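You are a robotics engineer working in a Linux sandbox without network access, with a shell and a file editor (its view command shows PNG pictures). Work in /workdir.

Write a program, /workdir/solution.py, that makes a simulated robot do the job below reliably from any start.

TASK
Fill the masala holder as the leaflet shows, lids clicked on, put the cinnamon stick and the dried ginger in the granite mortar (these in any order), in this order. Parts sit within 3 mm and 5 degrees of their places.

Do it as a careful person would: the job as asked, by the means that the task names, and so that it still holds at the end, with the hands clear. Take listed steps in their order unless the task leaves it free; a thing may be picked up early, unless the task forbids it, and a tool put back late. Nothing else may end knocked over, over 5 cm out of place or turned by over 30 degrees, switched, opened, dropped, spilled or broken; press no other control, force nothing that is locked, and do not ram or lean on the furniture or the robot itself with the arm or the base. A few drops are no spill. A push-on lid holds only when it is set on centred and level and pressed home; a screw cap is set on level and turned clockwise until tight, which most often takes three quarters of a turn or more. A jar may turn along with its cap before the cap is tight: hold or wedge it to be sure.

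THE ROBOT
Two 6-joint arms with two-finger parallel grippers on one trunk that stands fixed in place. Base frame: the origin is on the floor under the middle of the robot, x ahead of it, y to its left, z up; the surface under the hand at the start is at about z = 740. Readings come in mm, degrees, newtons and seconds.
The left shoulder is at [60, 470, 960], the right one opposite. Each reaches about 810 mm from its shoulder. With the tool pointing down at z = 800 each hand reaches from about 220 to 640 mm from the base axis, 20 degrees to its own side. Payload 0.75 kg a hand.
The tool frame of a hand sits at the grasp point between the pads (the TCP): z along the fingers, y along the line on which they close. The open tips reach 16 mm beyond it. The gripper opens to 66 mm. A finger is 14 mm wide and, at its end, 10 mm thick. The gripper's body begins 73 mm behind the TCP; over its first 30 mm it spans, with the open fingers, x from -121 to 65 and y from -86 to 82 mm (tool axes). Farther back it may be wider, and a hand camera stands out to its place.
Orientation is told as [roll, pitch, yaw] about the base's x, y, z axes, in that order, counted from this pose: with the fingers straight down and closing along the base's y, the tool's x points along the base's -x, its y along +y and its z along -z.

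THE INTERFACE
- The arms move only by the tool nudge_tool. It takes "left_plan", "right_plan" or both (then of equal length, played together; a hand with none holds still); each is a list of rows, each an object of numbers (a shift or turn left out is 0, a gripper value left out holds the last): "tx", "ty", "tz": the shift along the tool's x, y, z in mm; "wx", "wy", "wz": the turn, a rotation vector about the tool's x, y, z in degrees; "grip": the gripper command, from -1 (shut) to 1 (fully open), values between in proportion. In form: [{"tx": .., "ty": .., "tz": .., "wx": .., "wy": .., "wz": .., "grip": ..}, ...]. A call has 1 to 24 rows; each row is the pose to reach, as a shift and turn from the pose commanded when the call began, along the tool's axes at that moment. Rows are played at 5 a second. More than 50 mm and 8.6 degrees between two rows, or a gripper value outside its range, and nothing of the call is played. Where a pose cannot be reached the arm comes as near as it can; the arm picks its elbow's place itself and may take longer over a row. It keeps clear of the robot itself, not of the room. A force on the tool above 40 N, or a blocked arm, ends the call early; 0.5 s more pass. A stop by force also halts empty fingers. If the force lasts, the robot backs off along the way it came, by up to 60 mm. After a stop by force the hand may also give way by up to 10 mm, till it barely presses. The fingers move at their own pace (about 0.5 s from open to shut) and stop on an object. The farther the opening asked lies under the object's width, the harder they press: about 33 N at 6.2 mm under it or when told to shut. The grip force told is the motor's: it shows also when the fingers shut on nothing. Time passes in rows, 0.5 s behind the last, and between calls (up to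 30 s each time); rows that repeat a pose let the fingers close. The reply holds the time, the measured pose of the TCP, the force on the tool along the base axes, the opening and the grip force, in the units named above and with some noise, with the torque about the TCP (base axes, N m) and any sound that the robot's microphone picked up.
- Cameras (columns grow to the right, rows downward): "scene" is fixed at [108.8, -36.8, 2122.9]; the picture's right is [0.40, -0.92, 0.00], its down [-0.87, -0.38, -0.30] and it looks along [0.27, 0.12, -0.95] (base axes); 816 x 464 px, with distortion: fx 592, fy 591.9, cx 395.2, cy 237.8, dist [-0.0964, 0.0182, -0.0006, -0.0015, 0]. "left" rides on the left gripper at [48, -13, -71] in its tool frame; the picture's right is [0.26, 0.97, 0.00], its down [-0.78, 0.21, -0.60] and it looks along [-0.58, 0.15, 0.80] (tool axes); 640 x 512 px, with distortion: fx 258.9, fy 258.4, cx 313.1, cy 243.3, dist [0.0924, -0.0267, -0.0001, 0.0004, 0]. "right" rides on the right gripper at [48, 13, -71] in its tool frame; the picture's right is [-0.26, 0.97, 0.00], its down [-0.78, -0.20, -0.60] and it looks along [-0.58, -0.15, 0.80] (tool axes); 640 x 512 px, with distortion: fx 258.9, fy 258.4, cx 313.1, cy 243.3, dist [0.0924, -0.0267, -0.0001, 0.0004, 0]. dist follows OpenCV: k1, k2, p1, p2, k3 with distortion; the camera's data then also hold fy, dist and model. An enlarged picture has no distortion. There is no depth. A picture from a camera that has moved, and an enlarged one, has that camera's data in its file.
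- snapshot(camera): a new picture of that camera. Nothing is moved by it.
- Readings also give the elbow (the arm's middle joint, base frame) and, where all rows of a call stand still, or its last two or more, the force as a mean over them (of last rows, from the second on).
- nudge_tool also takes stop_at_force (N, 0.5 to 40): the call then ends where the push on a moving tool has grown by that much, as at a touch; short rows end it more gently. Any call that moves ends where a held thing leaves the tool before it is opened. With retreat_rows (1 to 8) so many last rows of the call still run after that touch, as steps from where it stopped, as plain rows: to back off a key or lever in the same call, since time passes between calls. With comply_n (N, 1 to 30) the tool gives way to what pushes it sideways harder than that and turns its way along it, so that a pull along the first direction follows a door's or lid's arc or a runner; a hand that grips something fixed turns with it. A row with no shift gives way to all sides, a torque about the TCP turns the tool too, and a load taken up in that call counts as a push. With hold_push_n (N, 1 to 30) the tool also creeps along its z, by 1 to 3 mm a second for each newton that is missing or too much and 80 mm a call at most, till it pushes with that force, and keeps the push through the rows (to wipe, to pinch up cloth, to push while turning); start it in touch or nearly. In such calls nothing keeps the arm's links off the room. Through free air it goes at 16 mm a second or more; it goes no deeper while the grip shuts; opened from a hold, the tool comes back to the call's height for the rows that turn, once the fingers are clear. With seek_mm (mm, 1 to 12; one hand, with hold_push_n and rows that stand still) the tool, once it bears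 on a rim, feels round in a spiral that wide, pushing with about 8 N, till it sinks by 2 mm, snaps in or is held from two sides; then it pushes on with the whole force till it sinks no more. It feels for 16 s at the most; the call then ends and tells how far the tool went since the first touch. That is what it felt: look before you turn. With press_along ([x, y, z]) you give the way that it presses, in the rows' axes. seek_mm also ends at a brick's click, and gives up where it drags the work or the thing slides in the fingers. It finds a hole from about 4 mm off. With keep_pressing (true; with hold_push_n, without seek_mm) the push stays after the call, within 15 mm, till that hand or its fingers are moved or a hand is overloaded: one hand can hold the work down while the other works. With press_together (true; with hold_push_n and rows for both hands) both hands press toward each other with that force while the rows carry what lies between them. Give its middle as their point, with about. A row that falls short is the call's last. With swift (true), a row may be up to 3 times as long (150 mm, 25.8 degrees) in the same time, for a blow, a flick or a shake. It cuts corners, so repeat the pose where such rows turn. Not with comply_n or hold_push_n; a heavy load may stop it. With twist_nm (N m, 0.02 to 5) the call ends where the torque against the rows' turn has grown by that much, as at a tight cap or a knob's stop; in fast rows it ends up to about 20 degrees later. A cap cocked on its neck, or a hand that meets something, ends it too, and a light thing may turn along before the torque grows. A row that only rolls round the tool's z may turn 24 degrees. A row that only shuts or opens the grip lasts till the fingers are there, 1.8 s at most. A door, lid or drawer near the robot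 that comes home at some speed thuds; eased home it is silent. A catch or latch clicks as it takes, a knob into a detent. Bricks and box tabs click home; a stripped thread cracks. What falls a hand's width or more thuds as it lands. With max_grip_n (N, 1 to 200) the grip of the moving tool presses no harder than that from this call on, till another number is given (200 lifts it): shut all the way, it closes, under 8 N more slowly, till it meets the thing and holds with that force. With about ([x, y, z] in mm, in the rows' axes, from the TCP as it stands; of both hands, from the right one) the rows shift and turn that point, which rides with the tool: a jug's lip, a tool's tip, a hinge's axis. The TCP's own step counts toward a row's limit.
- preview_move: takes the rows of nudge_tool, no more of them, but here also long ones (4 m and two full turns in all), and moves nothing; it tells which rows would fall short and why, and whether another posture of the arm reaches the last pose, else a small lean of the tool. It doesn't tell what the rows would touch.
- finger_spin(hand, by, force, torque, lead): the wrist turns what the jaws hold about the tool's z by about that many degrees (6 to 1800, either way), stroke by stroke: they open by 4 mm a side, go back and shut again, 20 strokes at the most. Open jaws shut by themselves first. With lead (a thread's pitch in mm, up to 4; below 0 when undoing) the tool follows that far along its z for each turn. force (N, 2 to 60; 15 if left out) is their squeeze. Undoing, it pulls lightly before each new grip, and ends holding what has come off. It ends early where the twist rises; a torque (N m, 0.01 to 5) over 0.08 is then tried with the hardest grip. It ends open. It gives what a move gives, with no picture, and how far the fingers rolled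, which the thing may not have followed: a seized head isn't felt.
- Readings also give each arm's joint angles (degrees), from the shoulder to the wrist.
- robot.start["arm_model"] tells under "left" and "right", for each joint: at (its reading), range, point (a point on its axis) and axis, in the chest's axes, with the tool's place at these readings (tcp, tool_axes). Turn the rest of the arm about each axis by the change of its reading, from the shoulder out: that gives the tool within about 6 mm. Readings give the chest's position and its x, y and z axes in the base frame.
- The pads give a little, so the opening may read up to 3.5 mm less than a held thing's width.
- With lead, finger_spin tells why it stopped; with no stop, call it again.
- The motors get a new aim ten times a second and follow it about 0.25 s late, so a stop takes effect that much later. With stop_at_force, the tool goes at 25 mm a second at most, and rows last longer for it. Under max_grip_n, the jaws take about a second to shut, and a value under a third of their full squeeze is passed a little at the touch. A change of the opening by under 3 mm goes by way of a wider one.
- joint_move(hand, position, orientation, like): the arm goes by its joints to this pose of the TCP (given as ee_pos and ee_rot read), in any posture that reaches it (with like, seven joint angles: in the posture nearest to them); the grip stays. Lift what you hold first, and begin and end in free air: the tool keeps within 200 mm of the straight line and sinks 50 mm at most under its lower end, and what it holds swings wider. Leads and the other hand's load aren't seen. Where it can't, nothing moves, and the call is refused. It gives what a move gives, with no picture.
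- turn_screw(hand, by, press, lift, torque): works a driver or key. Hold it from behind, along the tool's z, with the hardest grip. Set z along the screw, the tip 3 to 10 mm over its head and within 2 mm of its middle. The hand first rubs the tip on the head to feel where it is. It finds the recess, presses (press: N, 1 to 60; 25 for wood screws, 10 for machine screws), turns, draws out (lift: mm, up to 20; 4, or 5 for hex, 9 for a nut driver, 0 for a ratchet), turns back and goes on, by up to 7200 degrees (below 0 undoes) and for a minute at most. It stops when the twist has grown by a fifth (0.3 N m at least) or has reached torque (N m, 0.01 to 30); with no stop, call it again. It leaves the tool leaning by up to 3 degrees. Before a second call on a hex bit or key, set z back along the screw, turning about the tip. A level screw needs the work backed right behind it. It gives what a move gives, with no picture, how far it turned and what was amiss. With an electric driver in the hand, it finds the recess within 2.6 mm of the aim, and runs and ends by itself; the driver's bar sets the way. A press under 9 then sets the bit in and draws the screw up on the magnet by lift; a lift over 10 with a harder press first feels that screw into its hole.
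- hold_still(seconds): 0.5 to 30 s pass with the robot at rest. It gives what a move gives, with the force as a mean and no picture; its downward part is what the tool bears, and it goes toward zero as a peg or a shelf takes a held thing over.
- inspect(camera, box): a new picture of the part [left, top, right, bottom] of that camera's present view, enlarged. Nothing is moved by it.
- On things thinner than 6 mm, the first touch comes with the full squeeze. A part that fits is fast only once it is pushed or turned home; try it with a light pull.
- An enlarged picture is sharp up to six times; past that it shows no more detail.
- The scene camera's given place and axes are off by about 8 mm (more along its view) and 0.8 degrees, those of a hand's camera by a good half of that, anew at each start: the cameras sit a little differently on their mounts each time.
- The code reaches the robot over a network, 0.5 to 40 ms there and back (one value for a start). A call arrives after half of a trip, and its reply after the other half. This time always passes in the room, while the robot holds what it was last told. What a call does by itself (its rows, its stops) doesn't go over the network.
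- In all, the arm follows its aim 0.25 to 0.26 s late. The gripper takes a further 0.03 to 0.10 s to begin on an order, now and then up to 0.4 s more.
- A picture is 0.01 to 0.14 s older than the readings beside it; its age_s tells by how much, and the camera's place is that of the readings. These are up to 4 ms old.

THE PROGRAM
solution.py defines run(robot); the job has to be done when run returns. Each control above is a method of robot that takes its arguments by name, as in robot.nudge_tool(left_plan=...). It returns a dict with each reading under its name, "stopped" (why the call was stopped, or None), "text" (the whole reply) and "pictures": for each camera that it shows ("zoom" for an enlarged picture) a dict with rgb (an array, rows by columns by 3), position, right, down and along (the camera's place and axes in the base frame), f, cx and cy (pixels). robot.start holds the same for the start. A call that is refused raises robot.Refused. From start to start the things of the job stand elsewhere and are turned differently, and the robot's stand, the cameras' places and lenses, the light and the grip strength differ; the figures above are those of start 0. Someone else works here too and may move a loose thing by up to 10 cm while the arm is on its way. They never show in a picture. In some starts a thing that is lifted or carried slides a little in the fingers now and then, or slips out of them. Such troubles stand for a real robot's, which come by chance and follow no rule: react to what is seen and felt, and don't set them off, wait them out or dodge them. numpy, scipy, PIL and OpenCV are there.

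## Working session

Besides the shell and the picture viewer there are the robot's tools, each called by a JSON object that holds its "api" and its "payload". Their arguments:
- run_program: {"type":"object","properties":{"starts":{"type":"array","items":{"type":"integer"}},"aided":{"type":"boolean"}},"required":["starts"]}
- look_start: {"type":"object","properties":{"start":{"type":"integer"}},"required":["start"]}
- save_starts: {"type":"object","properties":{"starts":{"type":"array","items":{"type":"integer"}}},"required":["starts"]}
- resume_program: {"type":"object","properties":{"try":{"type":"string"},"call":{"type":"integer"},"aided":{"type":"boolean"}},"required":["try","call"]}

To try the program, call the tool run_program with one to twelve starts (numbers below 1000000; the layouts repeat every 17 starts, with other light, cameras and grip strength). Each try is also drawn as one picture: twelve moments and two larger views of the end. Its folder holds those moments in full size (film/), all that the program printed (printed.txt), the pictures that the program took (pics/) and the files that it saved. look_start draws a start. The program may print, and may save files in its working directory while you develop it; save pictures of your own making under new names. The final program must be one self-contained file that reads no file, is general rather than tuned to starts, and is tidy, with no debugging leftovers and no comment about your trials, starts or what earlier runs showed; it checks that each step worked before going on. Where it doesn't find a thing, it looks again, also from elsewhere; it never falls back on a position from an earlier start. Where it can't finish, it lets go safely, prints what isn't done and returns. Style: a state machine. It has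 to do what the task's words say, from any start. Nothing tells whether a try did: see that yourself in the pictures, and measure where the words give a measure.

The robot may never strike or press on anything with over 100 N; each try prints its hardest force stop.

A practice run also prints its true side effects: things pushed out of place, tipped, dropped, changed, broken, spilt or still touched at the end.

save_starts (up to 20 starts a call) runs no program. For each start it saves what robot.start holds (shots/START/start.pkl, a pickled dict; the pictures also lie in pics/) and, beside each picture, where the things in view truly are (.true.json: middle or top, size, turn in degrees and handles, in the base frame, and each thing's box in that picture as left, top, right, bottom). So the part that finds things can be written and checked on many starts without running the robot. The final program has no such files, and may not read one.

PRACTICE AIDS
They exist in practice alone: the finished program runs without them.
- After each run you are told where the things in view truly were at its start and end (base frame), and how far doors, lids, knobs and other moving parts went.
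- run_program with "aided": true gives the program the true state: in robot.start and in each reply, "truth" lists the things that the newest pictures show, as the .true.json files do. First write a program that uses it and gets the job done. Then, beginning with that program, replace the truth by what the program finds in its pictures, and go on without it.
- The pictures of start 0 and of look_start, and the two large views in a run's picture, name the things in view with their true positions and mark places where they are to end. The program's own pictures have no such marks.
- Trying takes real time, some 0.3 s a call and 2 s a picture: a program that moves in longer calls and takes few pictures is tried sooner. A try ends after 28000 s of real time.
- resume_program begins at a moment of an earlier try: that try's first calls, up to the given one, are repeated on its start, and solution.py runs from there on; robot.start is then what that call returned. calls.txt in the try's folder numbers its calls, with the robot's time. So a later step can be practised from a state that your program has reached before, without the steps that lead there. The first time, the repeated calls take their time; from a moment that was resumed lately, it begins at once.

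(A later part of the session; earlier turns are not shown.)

```bash
cd /workdir && ls && ls src dev runs && wc -l src/*
```

```text
dev
pics
py
runs
shots
solution.py
src
start0
dev:
build.py
data.py
devtools.py
e_fine.py
exp_base.py
plot.py
sol.py
t_plan.py
t_survey.py
tops.py
u.py
vis0.py

runs:
002_start0
003_start0
004_start0
004_start1
004_start17
004_start5
005_start0
005_start6
006_start0
006_start6
007_start6
008_start13
008_start2
008_start3
009_start0
010_start0
010_start1
010_start10
010_start11
010_start2
010_start3
010_start4
010_start5
010_start6
010_start7
010_start8
010_start9
011_start12
011_start13
011_start14
011_start15
011_start16
012_start1
012_start2
013_start4
013_start9

src:
00_geometry.py
10_picture.py
20_things.py
30_survey.py
40_arm.py
45_sight.py
50_plan.py
60_job.py
  100 src/00_geometry.py
  234 src/10_picture.py
  226 src/20_things.py
  249 src/30_survey.py
  250 src/40_arm.py
   83 src/45_sight.py
  246 src/50_plan.py
  277 src/60_job.py
 1665 total
```

```bash
cd /workdir && cat src/60_job.py
```

```text
# ---------------------------------------------------------------- the job


class Setback(Exception):
    """A step did not work out; the job looks afresh and goes on from what it sees."""


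class GiveUp(Exception):
    """The job can't be finished."""


class Job:
    """The state machine: each state is a method that returns the next one."""

    def __init__(self, robot):
        self.robot = robot
        self.arms = [Arm(robot, hand) for hand in SIDES]
        self.world = World()
        self.boxes = zoom_boxes(Picture.of(robot.start["pictures"]["scene"]))
        self.done = {}
        self.move = self.held = self.away = None
        self.setbacks = 0

    def run(self):
        state = self.wake
        while state:
            note('%6.1f' % max(arm.reply['time_s'] for arm in self.arms), state.__name__)  #DEV
            try:
                state = state()
            except (Setback, Stopped, self.robot.Refused) as trouble:
                note('SETBACK', repr(trouble))  #DEV
                self.setbacks += 1
                state = self.recover if self.setbacks < 6 else None
        for seat in itertools.chain(*STAGES):
            if seat.title not in self.done:
                print("Not done:", seat.title)

    # What is known

    @property
    def placed(self):
        return [Thing(name, self.world.holder @ where) for name, where in self.done.values() if name not in LOOSE_SPICES]

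    def terrain(self, without=None):
        return Terrain(self.world, [thing for thing in self.world.things + self.placed if thing is not without])

    def sight(self, arm):
        return Sight(arm, self.world.things + self.placed, self.held)

    def open_seats(self):
        for stage in STAGES:
            seats = [seat for seat in stage if seat.title not in self.done]
            if seats:
                return seats
        return []

    # Ways of the arms

    def travel(self, arm, goal, **options):
        if self.away is not None and self.away is not arm:
            self.park()
        self.away = arm
        arm.run_along(route(arm, goal, self.terrain(), self.held), 36 if self.held is None else 24, **options)

    def park(self):
        arm = self.away
        if arm is not None:
            self.travel(arm, arm.model.tool(arm.resting(90 * DEG)))
            self.away = None

    # States

    def wake(self):
        for arm in self.arms:
            arm.wake()
            arm.sweep(arm.resting(40 * DEG), opening=WIDE_OPEN)
            arm.sweep(arm.resting(90 * DEG))
        return self.survey

    def survey(self):
        self.park()
        tiles = [Picture.of(self.robot.inspect(camera="scene", box=box)["pictures"]["zoom"]) for box in self.boxes]
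        snap_count(len(tiles))  #DEV
        if not self.world.update(stitch(tiles), self.placed):
            raise Setback("the holder is not in sight")
        note('   ', [(t.name, t.pose[:3, 3].round().tolist(), round(lean_of(t.pose) / DEG)) for t in self.world.things])  #DEV
        return self.choose if all(arm.model.views for arm in self.arms) else self.calibrate

    def calibrate(self):
        for arm in self.arms:
            model = arm.model
            for goal in itertools.islice(viewpoints(arm, self.terrain()), 10):
                self.travel(arm, goal)
                sight = self.sight(arm)
                seen = sight.fingers()  #DEV
                if not model.views:
                    fit = sight.holder(self.world.holder, spread(25, 5), 50, 6)
                else:
                    fit = sight.holder(self.world.holder, spread(15, 3), 21, 2)
                fit = sight.holder(fit.pose, spread(15, 3))
                if fit.support > 0.5 and fit.count > 100:
                    model.views.append((arm.joints, self.world.holder @ inverse(fit.pose) @ sight.picture.camera))
                    worst = model.solve()
                    note('    view', arm.hand, (arm.joints / DEG).round(), 'off', as_step(inverse(self.world.holder) @ fit.pose) / spread(1, 1), 'support %.2f %d worst %.1f' % (fit.support, fit.count, worst), 'fingers %.2f' % seen.support, (inverse(seen.pose) @ sight.picture.camera - model.given_mount)[:3, 3])  #DEV
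                if len(model.views) == 7:
                    break
            note('    offsets', model.numbers[:6] / DEG, 'flex', model.numbers[6:12] / DEG, 'base', model.numbers[12:15], 'mount', model.numbers[15:18], model.numbers[18:] / DEG)  #DEV
            keep(what='calibration', hand=arm.hand, numbers=model.numbers, views=model.views, mount=model.given_mount)  #DEV
        return self.choose

    def choose(self):
        seats = self.open_seats()
        if not seats:
            self.park()
            return None
        self.move = Planner(self.arms, self.world, self.placed).next_move(seats)
        if self.move is None:
            note('    NO MOVE', [seat.title for seat in seats])  #DEV
            for seat in seats: self.done[seat.title] = ('ginger', np.eye(4))  #DEV
            return self.choose  #DEV
            raise Setback("no move")
        note('   ', self.move.thing.name, self.move.arm.hand, 'to', self.move.seat and self.move.seat.title, 'tilt %.0f effort %.1f' % (np.arcsin(-self.move.grasp[2, 0]) / DEG, self.move.effort))  #DEV
        return self.approach

    def approach(self):
        move = self.move
        arm, thing = move.arm, move.thing
        goal = move.start @ move.grasp
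        self.travel(arm, shifted(goal, UP * max(BOARD_TOP + 88 - goal[2, 3], 45)), opening=GRIPS[thing.kind_name].opening)
        sight = self.sight(arm)
        leaning = thing.kind.round and len(self.world.leanings(move.start)) > 1
        sigma = spread((5, 5, 2 if leaning else 0.8), (6, 6, 0.01) if leaning else (0.3, 0.3, 0.01 if thing.kind.round else 4))
        fit = sight.thing(thing, move.start, sigma, 9)
        note('    found', fit.pose[:3, 3] - move.start[:3, 3], 'lean %.1f (%.1f) yaw %.1f support %.2f %d' % (lean_of(fit.pose) / DEG, lean_of(move.start) / DEG, wrap(yaw_of(fit.pose) - yaw_of(move.start)) / DEG, fit.support, fit.count))  #DEV
        if fit.support < 0.7 * thing.kind.least_support:
            raise Setback(f"the {thing.name} is not where it was")
        thing.pose = move.start = fit.pose
        return self.grasp

    def grasp(self):
        move = self.move
        arm, thing, grip = move.arm, move.thing, GRIPS[move.thing.kind_name]
        goal = move.start @ move.grasp
        pad = np.array([0, 0, 8.0])
        for rise in (thing.kind.size[2] - grip.tips + 6, 0):
            arm.glide(shifted(goal, UP * rise), free=rise > 0)
            arm.trim(pad, apply(goal, pad), 1.2 if rise else 1.5, 3)
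        note('    at', (inverse(goal) @ arm.tool)[:3, 3], 'dz %.1f' % (arm.tool[2, 3] - goal[2, 3]))  #DEV
        where = inverse(arm.tool) @ thing.pose
        arm.grip(0)
        note('    width', arm.opening, arm.reply[arm.hand + '_finger_force'])  #DEV
        if not -5 < arm.opening - grip.width < 4:
            raise Setback(f"the {thing.name} is not between the fingers")
        self.point = apply(inverse(move.grasp), np.zeros(3)) * 0 + [grip.point[0], move.grasp[1, 3], grip.point[2]]
        where[1, 3] -= apply(where, self.point)[1]
        self.held, arm.load = Thing(thing.name, where), thing.kind.mass
        self.world.things.remove(thing)
        return self.carry

    def carry(self):
        move = self.move
        rise = 18 + (move.seat.depth if move.seat else 0)
        self.travel(move.arm, shifted(move.end, UP * rise) @ inverse(self.held.pose))
        return self.aim

    def aim(self):
        move = self.move
        arm, seat = move.arm, move.seat
        sight = self.sight(arm)
        fit = sight.in_hand(self.point, spread((3, 0.4, 3), (1, 5, 1)), 6)
        note('    in hand', as_step(inverse(self.held.pose) @ fit.pose) / spread(1, 1), 'support %.2f %d' % (fit.support, fit.count), 'width', arm.opening)  #DEV
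        if fit.support > 0.7 * self.held.kind.least_support:
            self.held.pose = fit.pose
        if seat is None:
            return self.set_down
        fit = sight.holder(self.world.holder, spread((6, 6, 1), (0.25, 0.25, 2)), 9, 2)
        note('    holder', as_step(inverse(self.world.holder) @ fit.pose) / spread(1, 1), 'support %.2f %d' % (fit.support, fit.count))  #DEV
        if fit.support < 0.4 or fit.count < 30:
            raise Setback("the holder is not where it was")
        move.end = fit.pose @ inverse(self.world.holder) @ move.end
        self.world.holder = levelled(fit.pose, HOLDER_TOP)
        if seat.name == "lid":
            tin = min((thing for thing in sight.things if thing.kind_name == "tin"), key=lambda thing: apart(thing.pose, move.end))
            below = shifted(move.end, -UP * 40)
            fit = sight.thing(tin, below, spread((1.5, 1.5, 1), (0.3, 0.3, 0.01)))
            note('    tin', fit.pose[:3, 3] - below[:3, 3], 'support %.2f %d' % (fit.support, fit.count))  #DEV
            if fit.support > 0.3:
                move.end = shifted(move.end, (fit.pose[:3, 3] - below[:3, 3]) * [1, 1, 0])
        return self.insert if seat.depth else self.set_down

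    def height_over(self):
        return (self.move.arm.tool @ self.held.pose)[2, 3] - self.move.end[2, 3]

    def set_down(self):
        move = self.move
        move.arm.glide(shifted(move.end, -UP * (move.seat is None)) @ inverse(self.held.pose), 8, free=False)
        return self.release

    def insert(self):
        move = self.move
        arm, depth = move.arm, move.seat.depth
        foot, target = self.held.pose[:3, 3], move.end[:3, 3]

        def miss(): return (apply(arm.tool, foot) - target).round(1), round(lean_of(arm.tool @ self.held.pose) / DEG, 1), arm.reply[arm.hand + '_wrist_force']  #DEV

        def lower(height, **options):
            arm.glide(shifted(move.end, UP * height) @ inverse(self.held.pose), 6, **options)

        lower(depth + 5)
        note('    above', *miss())  #DEV
        arm.trim(foot, target)
        note('    trimmed', *miss())  #DEV
        arm.sink(self.height_over() - depth + 6)
        note('    entered', *miss())  #DEV
        for offset in SEARCH:
            if self.height_over() < depth - 3:
                break
            arm.trim(foot, target + offset, 0.4, 2)
            note('    search', offset, *miss())  #DEV
        else:
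            raise Setback("it doesn't go in")
        lower(-2, free=False)
        note('    down', *miss())  #DEV
        if move.seat.name == "lid":
            for _ in range(8):  #DEV
                arm.play([arm.command + np.array([0, 0.6, 0.1, 0, 0, 0]) * DEG])  #DEV
                arm.trim(foot, target, 1, 1)  #DEV
                note('    press', *miss(), ((arm.command - arm.joints) / DEG).round(1), [l for l in arm.reply['text'].splitlines() if 'sound' in l or 'click' in l], [k for k in arm.reply if 'sound' in k or 'hear' in k])  #DEV
            pass
        return self.release

    def release(self):
        move = self.move
        arm = move.arm
        thing = Thing(self.held.name, arm.tool @ self.held.pose)
        arm.load, self.held = 0.0, None
        arm.play([arm.joints + arm.lag(arm.joints, 0)] * 2)
        arm.grip(min(arm.opening + 10, WIDE_OPEN))
        self.world.things.append(thing)
        arm.glide(shifted(arm.tool, UP * 45), free=False)
        return self.check

    def check(self):
        move, thing = self.move, self.world.things[-1]
        sight = self.sight(move.arm)
        holder = sight.holder(self.world.holder, spread((6, 6, 1), (0.25, 0.25, 2)), 9, 2)
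        fit = sight.thing(thing, thing.pose, spread((3, 3, 3), (3, 3, 0.01 if thing.kind.round else 3)), 3)
        local = inverse(holder.pose) @ fit.pose
        if move.seat is None:
            thing.pose = fit.pose
            return self.choose
        note('    check', local[:3, 3] - move.seat.pose[:3, 3], 'lean %.1f yaw %.1f' % (lean_of(local) / DEG, yaw_of(local) / DEG), 'support %.2f %d holder %.2f %d' % (fit.support, fit.count, holder.support, holder.count), as_step(inverse(self.world.holder) @ holder.pose) / spread(1, 1))  #DEV
        if holder.support > 0.4:
            self.world.holder = levelled(holder.pose, HOLDER_TOP)
        self.world.things.pop()
        self.done[move.seat.title] = (thing.name, move.seat.pose)
        return self.choose

    def recover(self):
        arm = self.away
        if arm is not None:
            if self.held is not None:
                arm.play([arm.joints + arm.lag(arm.joints, 0)] * 2)
            arm.load, self.held = 0.0, None
            arm.grip(min(arm.opening + 10, WIDE_OPEN))
            arm.glide(shifted(arm.tool, UP * 50), free=False)
        return self.survey


LOOSE_SPICES = ("cinnamon", "ginger")
SEARCH = [np.zeros(3)] * 2 + [radius * rot_z(angle)[:, 0] for radius in (1.3, 2.6) for angle in np.arange(6) * np.pi / 3]


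def run(robot):
    Job(robot).run()
```

```bash
cd /workdir && cat src/00_geometry.py src/10_picture.py
```

```text
"""Fill the masala holder as its leaflet shows, then put the cinnamon and the ginger in the mortar.

Lengths are in mm, angles in radians unless a name says otherwise, and poses are 4x4 matrices.
The scene camera finds the things, the hand cameras guide each grasp and each setting down, and
a state machine (class Job) takes the next step from what it sees.
"""
import itertools
from dataclasses import dataclass

import cv2
import numpy as np
from scipy import ndimage
from scipy.spatial.transform import Rotation

cv2.setNumThreads(1)

# ---------------------------------------------------------------- geometry

DEG = np.pi / 180
UP = np.array([0.0, 0.0, 1.0])


def pose(position=(0, 0, 0), rotation=None):
    matrix = np.eye(4)
    matrix[:3, 3] = position
    if rotation is not None:
        matrix[:3, :3] = rotation
    return matrix


def turn(vector):
    return cv2.Rodrigues(np.asarray(vector, float))[0]


def rot_z(angle):
    c, s = np.cos(angle), np.sin(angle)
    return np.array([[c, -s, 0], [s, c, 0], [0, 0, 1]])


def rot_y(angle):
    c, s = np.cos(angle), np.sin(angle)
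    return np.array([[c, 0, s], [0, 1, 0], [-s, 0, c]])


def flat(x, y, z, yaw=0.0):
    return pose((x, y, z), rot_z(yaw))


def inverse(matrix):
    back = matrix[:3, :3].T
    return pose(-back @ matrix[:3, 3], back)


def apply(matrix, points):
    return np.asarray(points, float) @ matrix[:3, :3].T + matrix[:3, 3]


def shifted(matrix, shift):
    return pose(matrix[:3, 3] + shift, matrix[:3, :3])


def step(six):
    """The pose made of a shift and a rotation vector."""
    return pose(six[:3], turn(six[3:]))


def as_step(matrix):
    return np.r_[matrix[:3, 3], Rotation.from_matrix(matrix[:3, :3]).as_rotvec()]


def between(first, second, part):
    swing = as_step(inverse(first) @ second)[3:]
    return pose(first[:3, 3] + part * (second[:3, 3] - first[:3, 3]), first[:3, :3] @ turn(part * swing))


def unit(vector):
    return vector / np.sqrt((vector * vector).sum(-1, keepdims=True) + 1e-24)


def wrap(angle):
    return (angle + np.pi) % (2 * np.pi) - np.pi


def yaw_of(matrix):
    return np.arctan2(matrix[1, 0], matrix[0, 0])


def lean_of(matrix):
    return np.arccos(np.clip(matrix[2, 2], -1, 1))


def apart(first, second):
    """The level distance between two poses."""
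    return float(np.linalg.norm(first[:2, 3] - second[:2, 3]))


def spread(shift, tilt_deg):
    """Six standard deviations from those of a shift and of a turn."""
    return np.r_[np.broadcast_to(shift, 3), np.broadcast_to(tilt_deg, 3) * DEG]


# ---------------------------------------------------------------- pictures and outline fitting

BINS = 12
ANY_WEIGHTS = np.array([0.35, 1, 1], np.float32)


class Picture:
    """A picture with its lens, its camera's pose and maps of its edges."""

    def __init__(self, rgb, focal, centre, camera, distortion=None):
        self.rgb, self.camera = rgb, camera
        self.focal, self.centre = np.asarray(focal, float), np.asarray(centre, float)
        self.distortion = np.zeros(5) if distortion is None else np.asarray(distortion, float)
        self.smooth = cv2.GaussianBlur(rgb.astype(np.float32), (0, 0), 0.7)
        self.maps = {}

    @classmethod
    def of(cls, data):
        left, _, right = np.linalg.svd(np.stack([data["right"], data["down"], data["along"]], 1))
        return cls(data["rgb"], (data["f"], data.get("fy") or data["f"]), (data["cx"], data["cy"]),
                   pose(data["position"], left @ right), data.get("dist"))

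    def pixels(self, points):
        """Project points that are given in the camera's frame."""
        depth = np.maximum(points[..., 2], 1e-3)
        x, y = points[..., 0] / depth, points[..., 1] / depth
        k1, k2, p1, p2, _ = self.distortion
        r2 = np.minimum(x * x + y * y, 2.8)
        gain = 1 + k1 * r2 + k2 * r2 * r2
        bent = [x * gain + 2 * p1 * x * y + p2 * (r2 + 2 * x * x), y * gain + p1 * (r2 + 2 * y * y) + 2 * p2 * x * y]
        return np.stack(bent, -1) * self.focal + self.centre

    def project(self, points):
        return self.pixels(apply(inverse(self.camera), points))

    def ground(self, pixel, height):
        """The point at this height that an undistorted pixel shows."""
        ray = self.camera[:3, :3] @ np.r_[(np.asarray(pixel) - self.centre) / self.focal, 1]
        return self.camera[:3, 3] + ray * (height - self.camera[2, 3]) / ray[2]

    def inside(self, pixels, margin=4):
        return ((pixels > margin) & (pixels < np.array(self.rgb.shape[1::-1]) - 1 - margin)).all(-1)

    def sample(self, pixels):
        table = np.atleast_2d(pixels.reshape(-1, pixels.shape[-2], 2)).astype(np.float32)
        found = cv2.remap(self.smooth, table, None, cv2.INTER_LINEAR, borderMode=cv2.BORDER_REPLICATE)
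        return found.reshape(*pixels.shape[:-1], 3)

    def edge_maps(self, shrink):
        """For each direction, how clearly an edge of that direction runs through each cell (0..255)."""
        if shrink not in self.maps:
            rows, columns = self.rgb.shape[0] // shrink, self.rgb.shape[1] // shrink
            small = cv2.resize(self.smooth[:rows * shrink, :columns * shrink], (columns, rows), interpolation=cv2.INTER_AREA)
            tones = tone(small) * ANY_WEIGHTS
            dx, dy = (cv2.Sobel(tones, cv2.CV_32F, *order, scale=0.25) for order in ((1, 0), (0, 1)))
            xx, yy, xy = (cv2.transform(a * b, np.ones((1, 3))) for a, b in ((dx, dx), (dy, dy), (dx, dy)))
            total = xx + yy + 1e-9
            strength = total / (total + 0.09 ** 2)
            maps = []
            for angle in np.arange(BINS) * 2 * np.pi / BINS:
                match = ((xx - yy) * np.float32(np.cos(angle)) + xy * np.float32(2 * np.sin(angle))) / total
                maps.append((255 * strength * np.clip(3 * match - 1.8, 0, 1)).astype(np.uint8))
            self.maps[shrink] = np.stack(maps)
        return self.maps[shrink]


def tone(rgb):
    """Log brightness and two log colour ratios: a change of light moves only the first."""
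    red, green, blue = np.moveaxis(np.log(np.asarray(rgb, np.float32) + 12), -1, 0)
    return np.stack([(red + green + blue) / 3, 2 * (red - green), 2 * (green - blue)], -1)


@dataclass
class Outline:
    """Points on a thing's edges, the direction across each edge, and the change of tone along that."""
    points: np.ndarray
    along: np.ndarray
    across: np.ndarray
    change: np.ndarray

    def __add__(self, other):
        return joined([self, other])

    def __getitem__(self, chosen):
        return Outline(*(part[chosen] for part in vars(self).values()))

    def moved(self, matrix):
        back = matrix[:3, :3].T
        return Outline(apply(matrix, self.points), self.along @ back, self.across @ back, self.change)


def joined(outlines):
    return Outline(*(np.concatenate(parts) for parts in zip(*(vars(outline).values() for outline in outlines))))


ANY_CHANGE, DARKER, GREYER = (0, 0, 0), (-1, 0, 0), (0, -0.45, -0.9)


def make_outline(points, along, across, change):
    return Outline(points, *(unit(np.asarray(part, float)) + 0 * points for part in (along, across, change)))


def circle(centre, radius, change=ANY_CHANGE, spacing=3.0):
    angles = np.linspace(0, 2 * np.pi, int(2 * np.pi * radius / spacing), endpoint=False)
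    out = np.stack([np.cos(angles), np.sin(angles), 0 * angles], 1)
    return make_outline(np.asarray(centre) + radius * out, np.cross(UP, out), -out, change)


def line(first, last, across, change=ANY_CHANGE, spacing=3.0):
    first, last = np.asarray(first, float), np.asarray(last, float)
    count = max(1, round(np.linalg.norm(last - first) / spacing))
    parts = (np.arange(count)[:, None] + 0.5) / count
    return make_outline(first + parts * (last - first), last - first, across, change)


def rectangle(centre, length, width, change=ANY_CHANGE, spacing=3.0, corner=1.0):
    sides = []
    for out, half, half_side in (((1, 0, 0), length / 2, width / 2), ((0, 1, 0), width / 2, length / 2)):
        for sign in (1, -1):
            middle, side = centre + sign * half * np.array(out), np.cross(UP, out) * (half_side - corner)
            sides.append(line(middle - side, middle + side, -sign * np.array(out), change, spacing))
    return joined(sides)


def draw(picture, outline):
    """Pixels and pixel normals of an outline that is given in the camera's frame."""
    pixels = picture.pixels(outline.points)
    tangent = picture.pixels(outline.points + 0.2 * outline.along) - pixels
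    normals = unit(tangent[:, ::-1] * [-1, 1])
    inward = picture.pixels(outline.points + 0.2 * outline.across) - pixels
    return pixels, normals * np.where((normals * inward).sum(1) < 0, -1, 1)[:, None]


def direction_bins(normals):
    return np.round(np.arctan2(normals[:, 1], normals[:, 0]) / np.pi * BINS).astype(int) % BINS


def edge_scores(picture, outline, shifts, shrink):
    """How well an outline (camera frame) lies on edges after each of these shifts (0..1)."""
    maps = picture.edge_maps(shrink)
    bins = direction_bins(draw(picture, outline)[1])
    cells = np.floor((picture.pixels(outline.points + shifts[:, None]) + 0.5) / shrink).astype(int)
    cells = np.clip(cells, 0, np.array(maps.shape[:0:-1]) - 1)
    return maps[bins, cells[..., 1], cells[..., 0]].mean(1) / 255


def nearest_edges(picture, pixels, normals, change, reach):
    """The offset along each normal to the best edge within reach, and whether there is one."""
    offsets = np.arange(-reach - 2, reach + 3.0)
    path = pixels[:, None] + offsets[None, :, None] * normals[:, None]
    aside = 1.4 * normals[:, None, ::-1] * [-1, 1]
    profile = picture.sample(np.stack([path - aside, path, path + aside])).mean(0)
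    tones, brightness = tone(profile), profile.mean(-1) + 12
    tones[..., 0] = brightness / brightness.mean(1, keepdims=True)
    slope = tones[:, 2:] - tones[:, :-2]
    height = np.where(change.any(1)[:, None], (slope * change[:, None]).sum(-1), np.linalg.norm(slope * ANY_WEIGHTS, axis=-1))
    middle = height[:, 1:-1]
    contrast = np.maximum(middle, 0) * (middle >= height[:, 2:]) * (middle > height[:, :-2])
    contrast *= np.minimum(1, brightness[:, 2:-2] / 110)
    best = (contrast / (contrast + 0.15) * np.exp(-0.5 * (offsets[2:-2] / reach) ** 2)).argmax(1)
    rows = np.arange(len(best))
    before, top, after = (height[rows, best + k] for k in range(3))
    fine = np.clip(0.5 * (before - after) / (before - 2 * top + after - 1e-9), -0.5, 0.5)
    return best - reach + fine, contrast[rows, best]


@dataclass
class Fit:
    pose: np.ndarray
    information: np.ndarray
    support: float
    count: int
    strength: float = 0.0


def fit_outline(picture, outline_at, guess, frame, sigma, start=None, reaches=(6, 4, 3, 2, 2)):
    """Lay a thing's outline on the picture's edges.

    outline_at(pose) gives the visible outline in the world. The thing moves from the guess by a
    step along and about the frame's axes, which is expected to be as large as sigma.
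    """
    to_camera = inverse(picture.camera) @ frame
    from_frame = inverse(frame) @ guess
    six = np.zeros(6) if start is None else np.array(start, float)
    prior = np.diag(1 / np.asarray(sigma) ** 2)
    for index, reach in enumerate(reaches):
        if index % 3 == 0:
            local = outline_at(frame @ step(six) @ from_frame).moved(inverse(frame @ step(six)))
        seen = local.moved(to_camera @ step(six))
        visible = picture.inside(picture.pixels(seen.points)) & (seen.points[:, 2] > 15)
        if visible.sum() < 8:
            return Fit(guess, np.zeros((6, 6)), 0.0, 0)
        seen, drawn_at = seen[visible], six
        pixels, normals = draw(picture, seen)
        offsets, contrast = nearest_edges(picture, pixels, normals, seen.change, reach)
        clear = np.clip(contrast / 0.04 - 0.5, 0, 1)
        nudged = picture.pixels(seen.points + 0.01 * to_camera[:3, :3].T[:, None])
        by_shift = ((nudged - pixels) * normals).sum(-1).T / 0.01
        slopes = np.c_[by_shift, np.cross(local.points[visible] @ turn(six[3:]).T, by_shift)]
        for _ in range(4):
            miss = offsets - slopes @ (six - drawn_at)
            weights = clear / (1 + (miss / (0.4 * reach)) ** 2) ** 2
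            information = slopes.T @ (slopes * weights[:, None])
            six = six + np.linalg.solve(information + prior, slopes.T @ (weights * miss) - prior @ six)
    on_edge = clear * (np.abs(miss) < 1.2)
    return Fit(frame @ step(six) @ from_frame, information, float(on_edge.mean()), int(on_edge.sum()),
               float((on_edge * contrast / (contrast + 0.15)).mean()))


def search_outline(picture, outline_at, guess, frame, sigma, ranges, shrink=2, tries=3):
    """Try a grid of steps (one range for each of the six), then fit from the best few of them."""
    shifts = np.array(list(itertools.product(*ranges[:3])), float)
    to_camera = inverse(picture.camera)
    from_frame = inverse(frame) @ guess
    steps, scores = [], []
    for swing in itertools.product(*ranges[3:]):
        outline = outline_at(frame @ pose(rotation=turn(swing)) @ from_frame).moved(to_camera)
        outline = outline[picture.inside(picture.pixels(outline.points))]
        if len(outline.points) >= 8:
            outline = outline[::1 + len(outline.points) // 110]
            scores.append(edge_scores(picture, outline, shifts @ (to_camera @ frame)[:3, :3].T, shrink))
            steps.append(np.c_[shifts, np.tile(swing, (len(shifts), 1))])
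    best = Fit(guess, np.zeros((6, 6)), 0.0, 0)
    if steps:
        steps = np.vstack(steps)
        scores = np.concatenate(scores) - 0.004 * ((steps / sigma) ** 2).sum(1)
        for _ in range(tries):
            start = steps[scores.argmax()]
            fit = fit_outline(picture, outline_at, guess, frame, sigma, start, (2 * shrink, shrink + 1, 3, 2, 2))
            best = max(best, fit, key=lambda each: each.strength)
            scores[np.linalg.norm((steps - start) / spread(3.5, 7), axis=1) < 1] = -1
    return best
```

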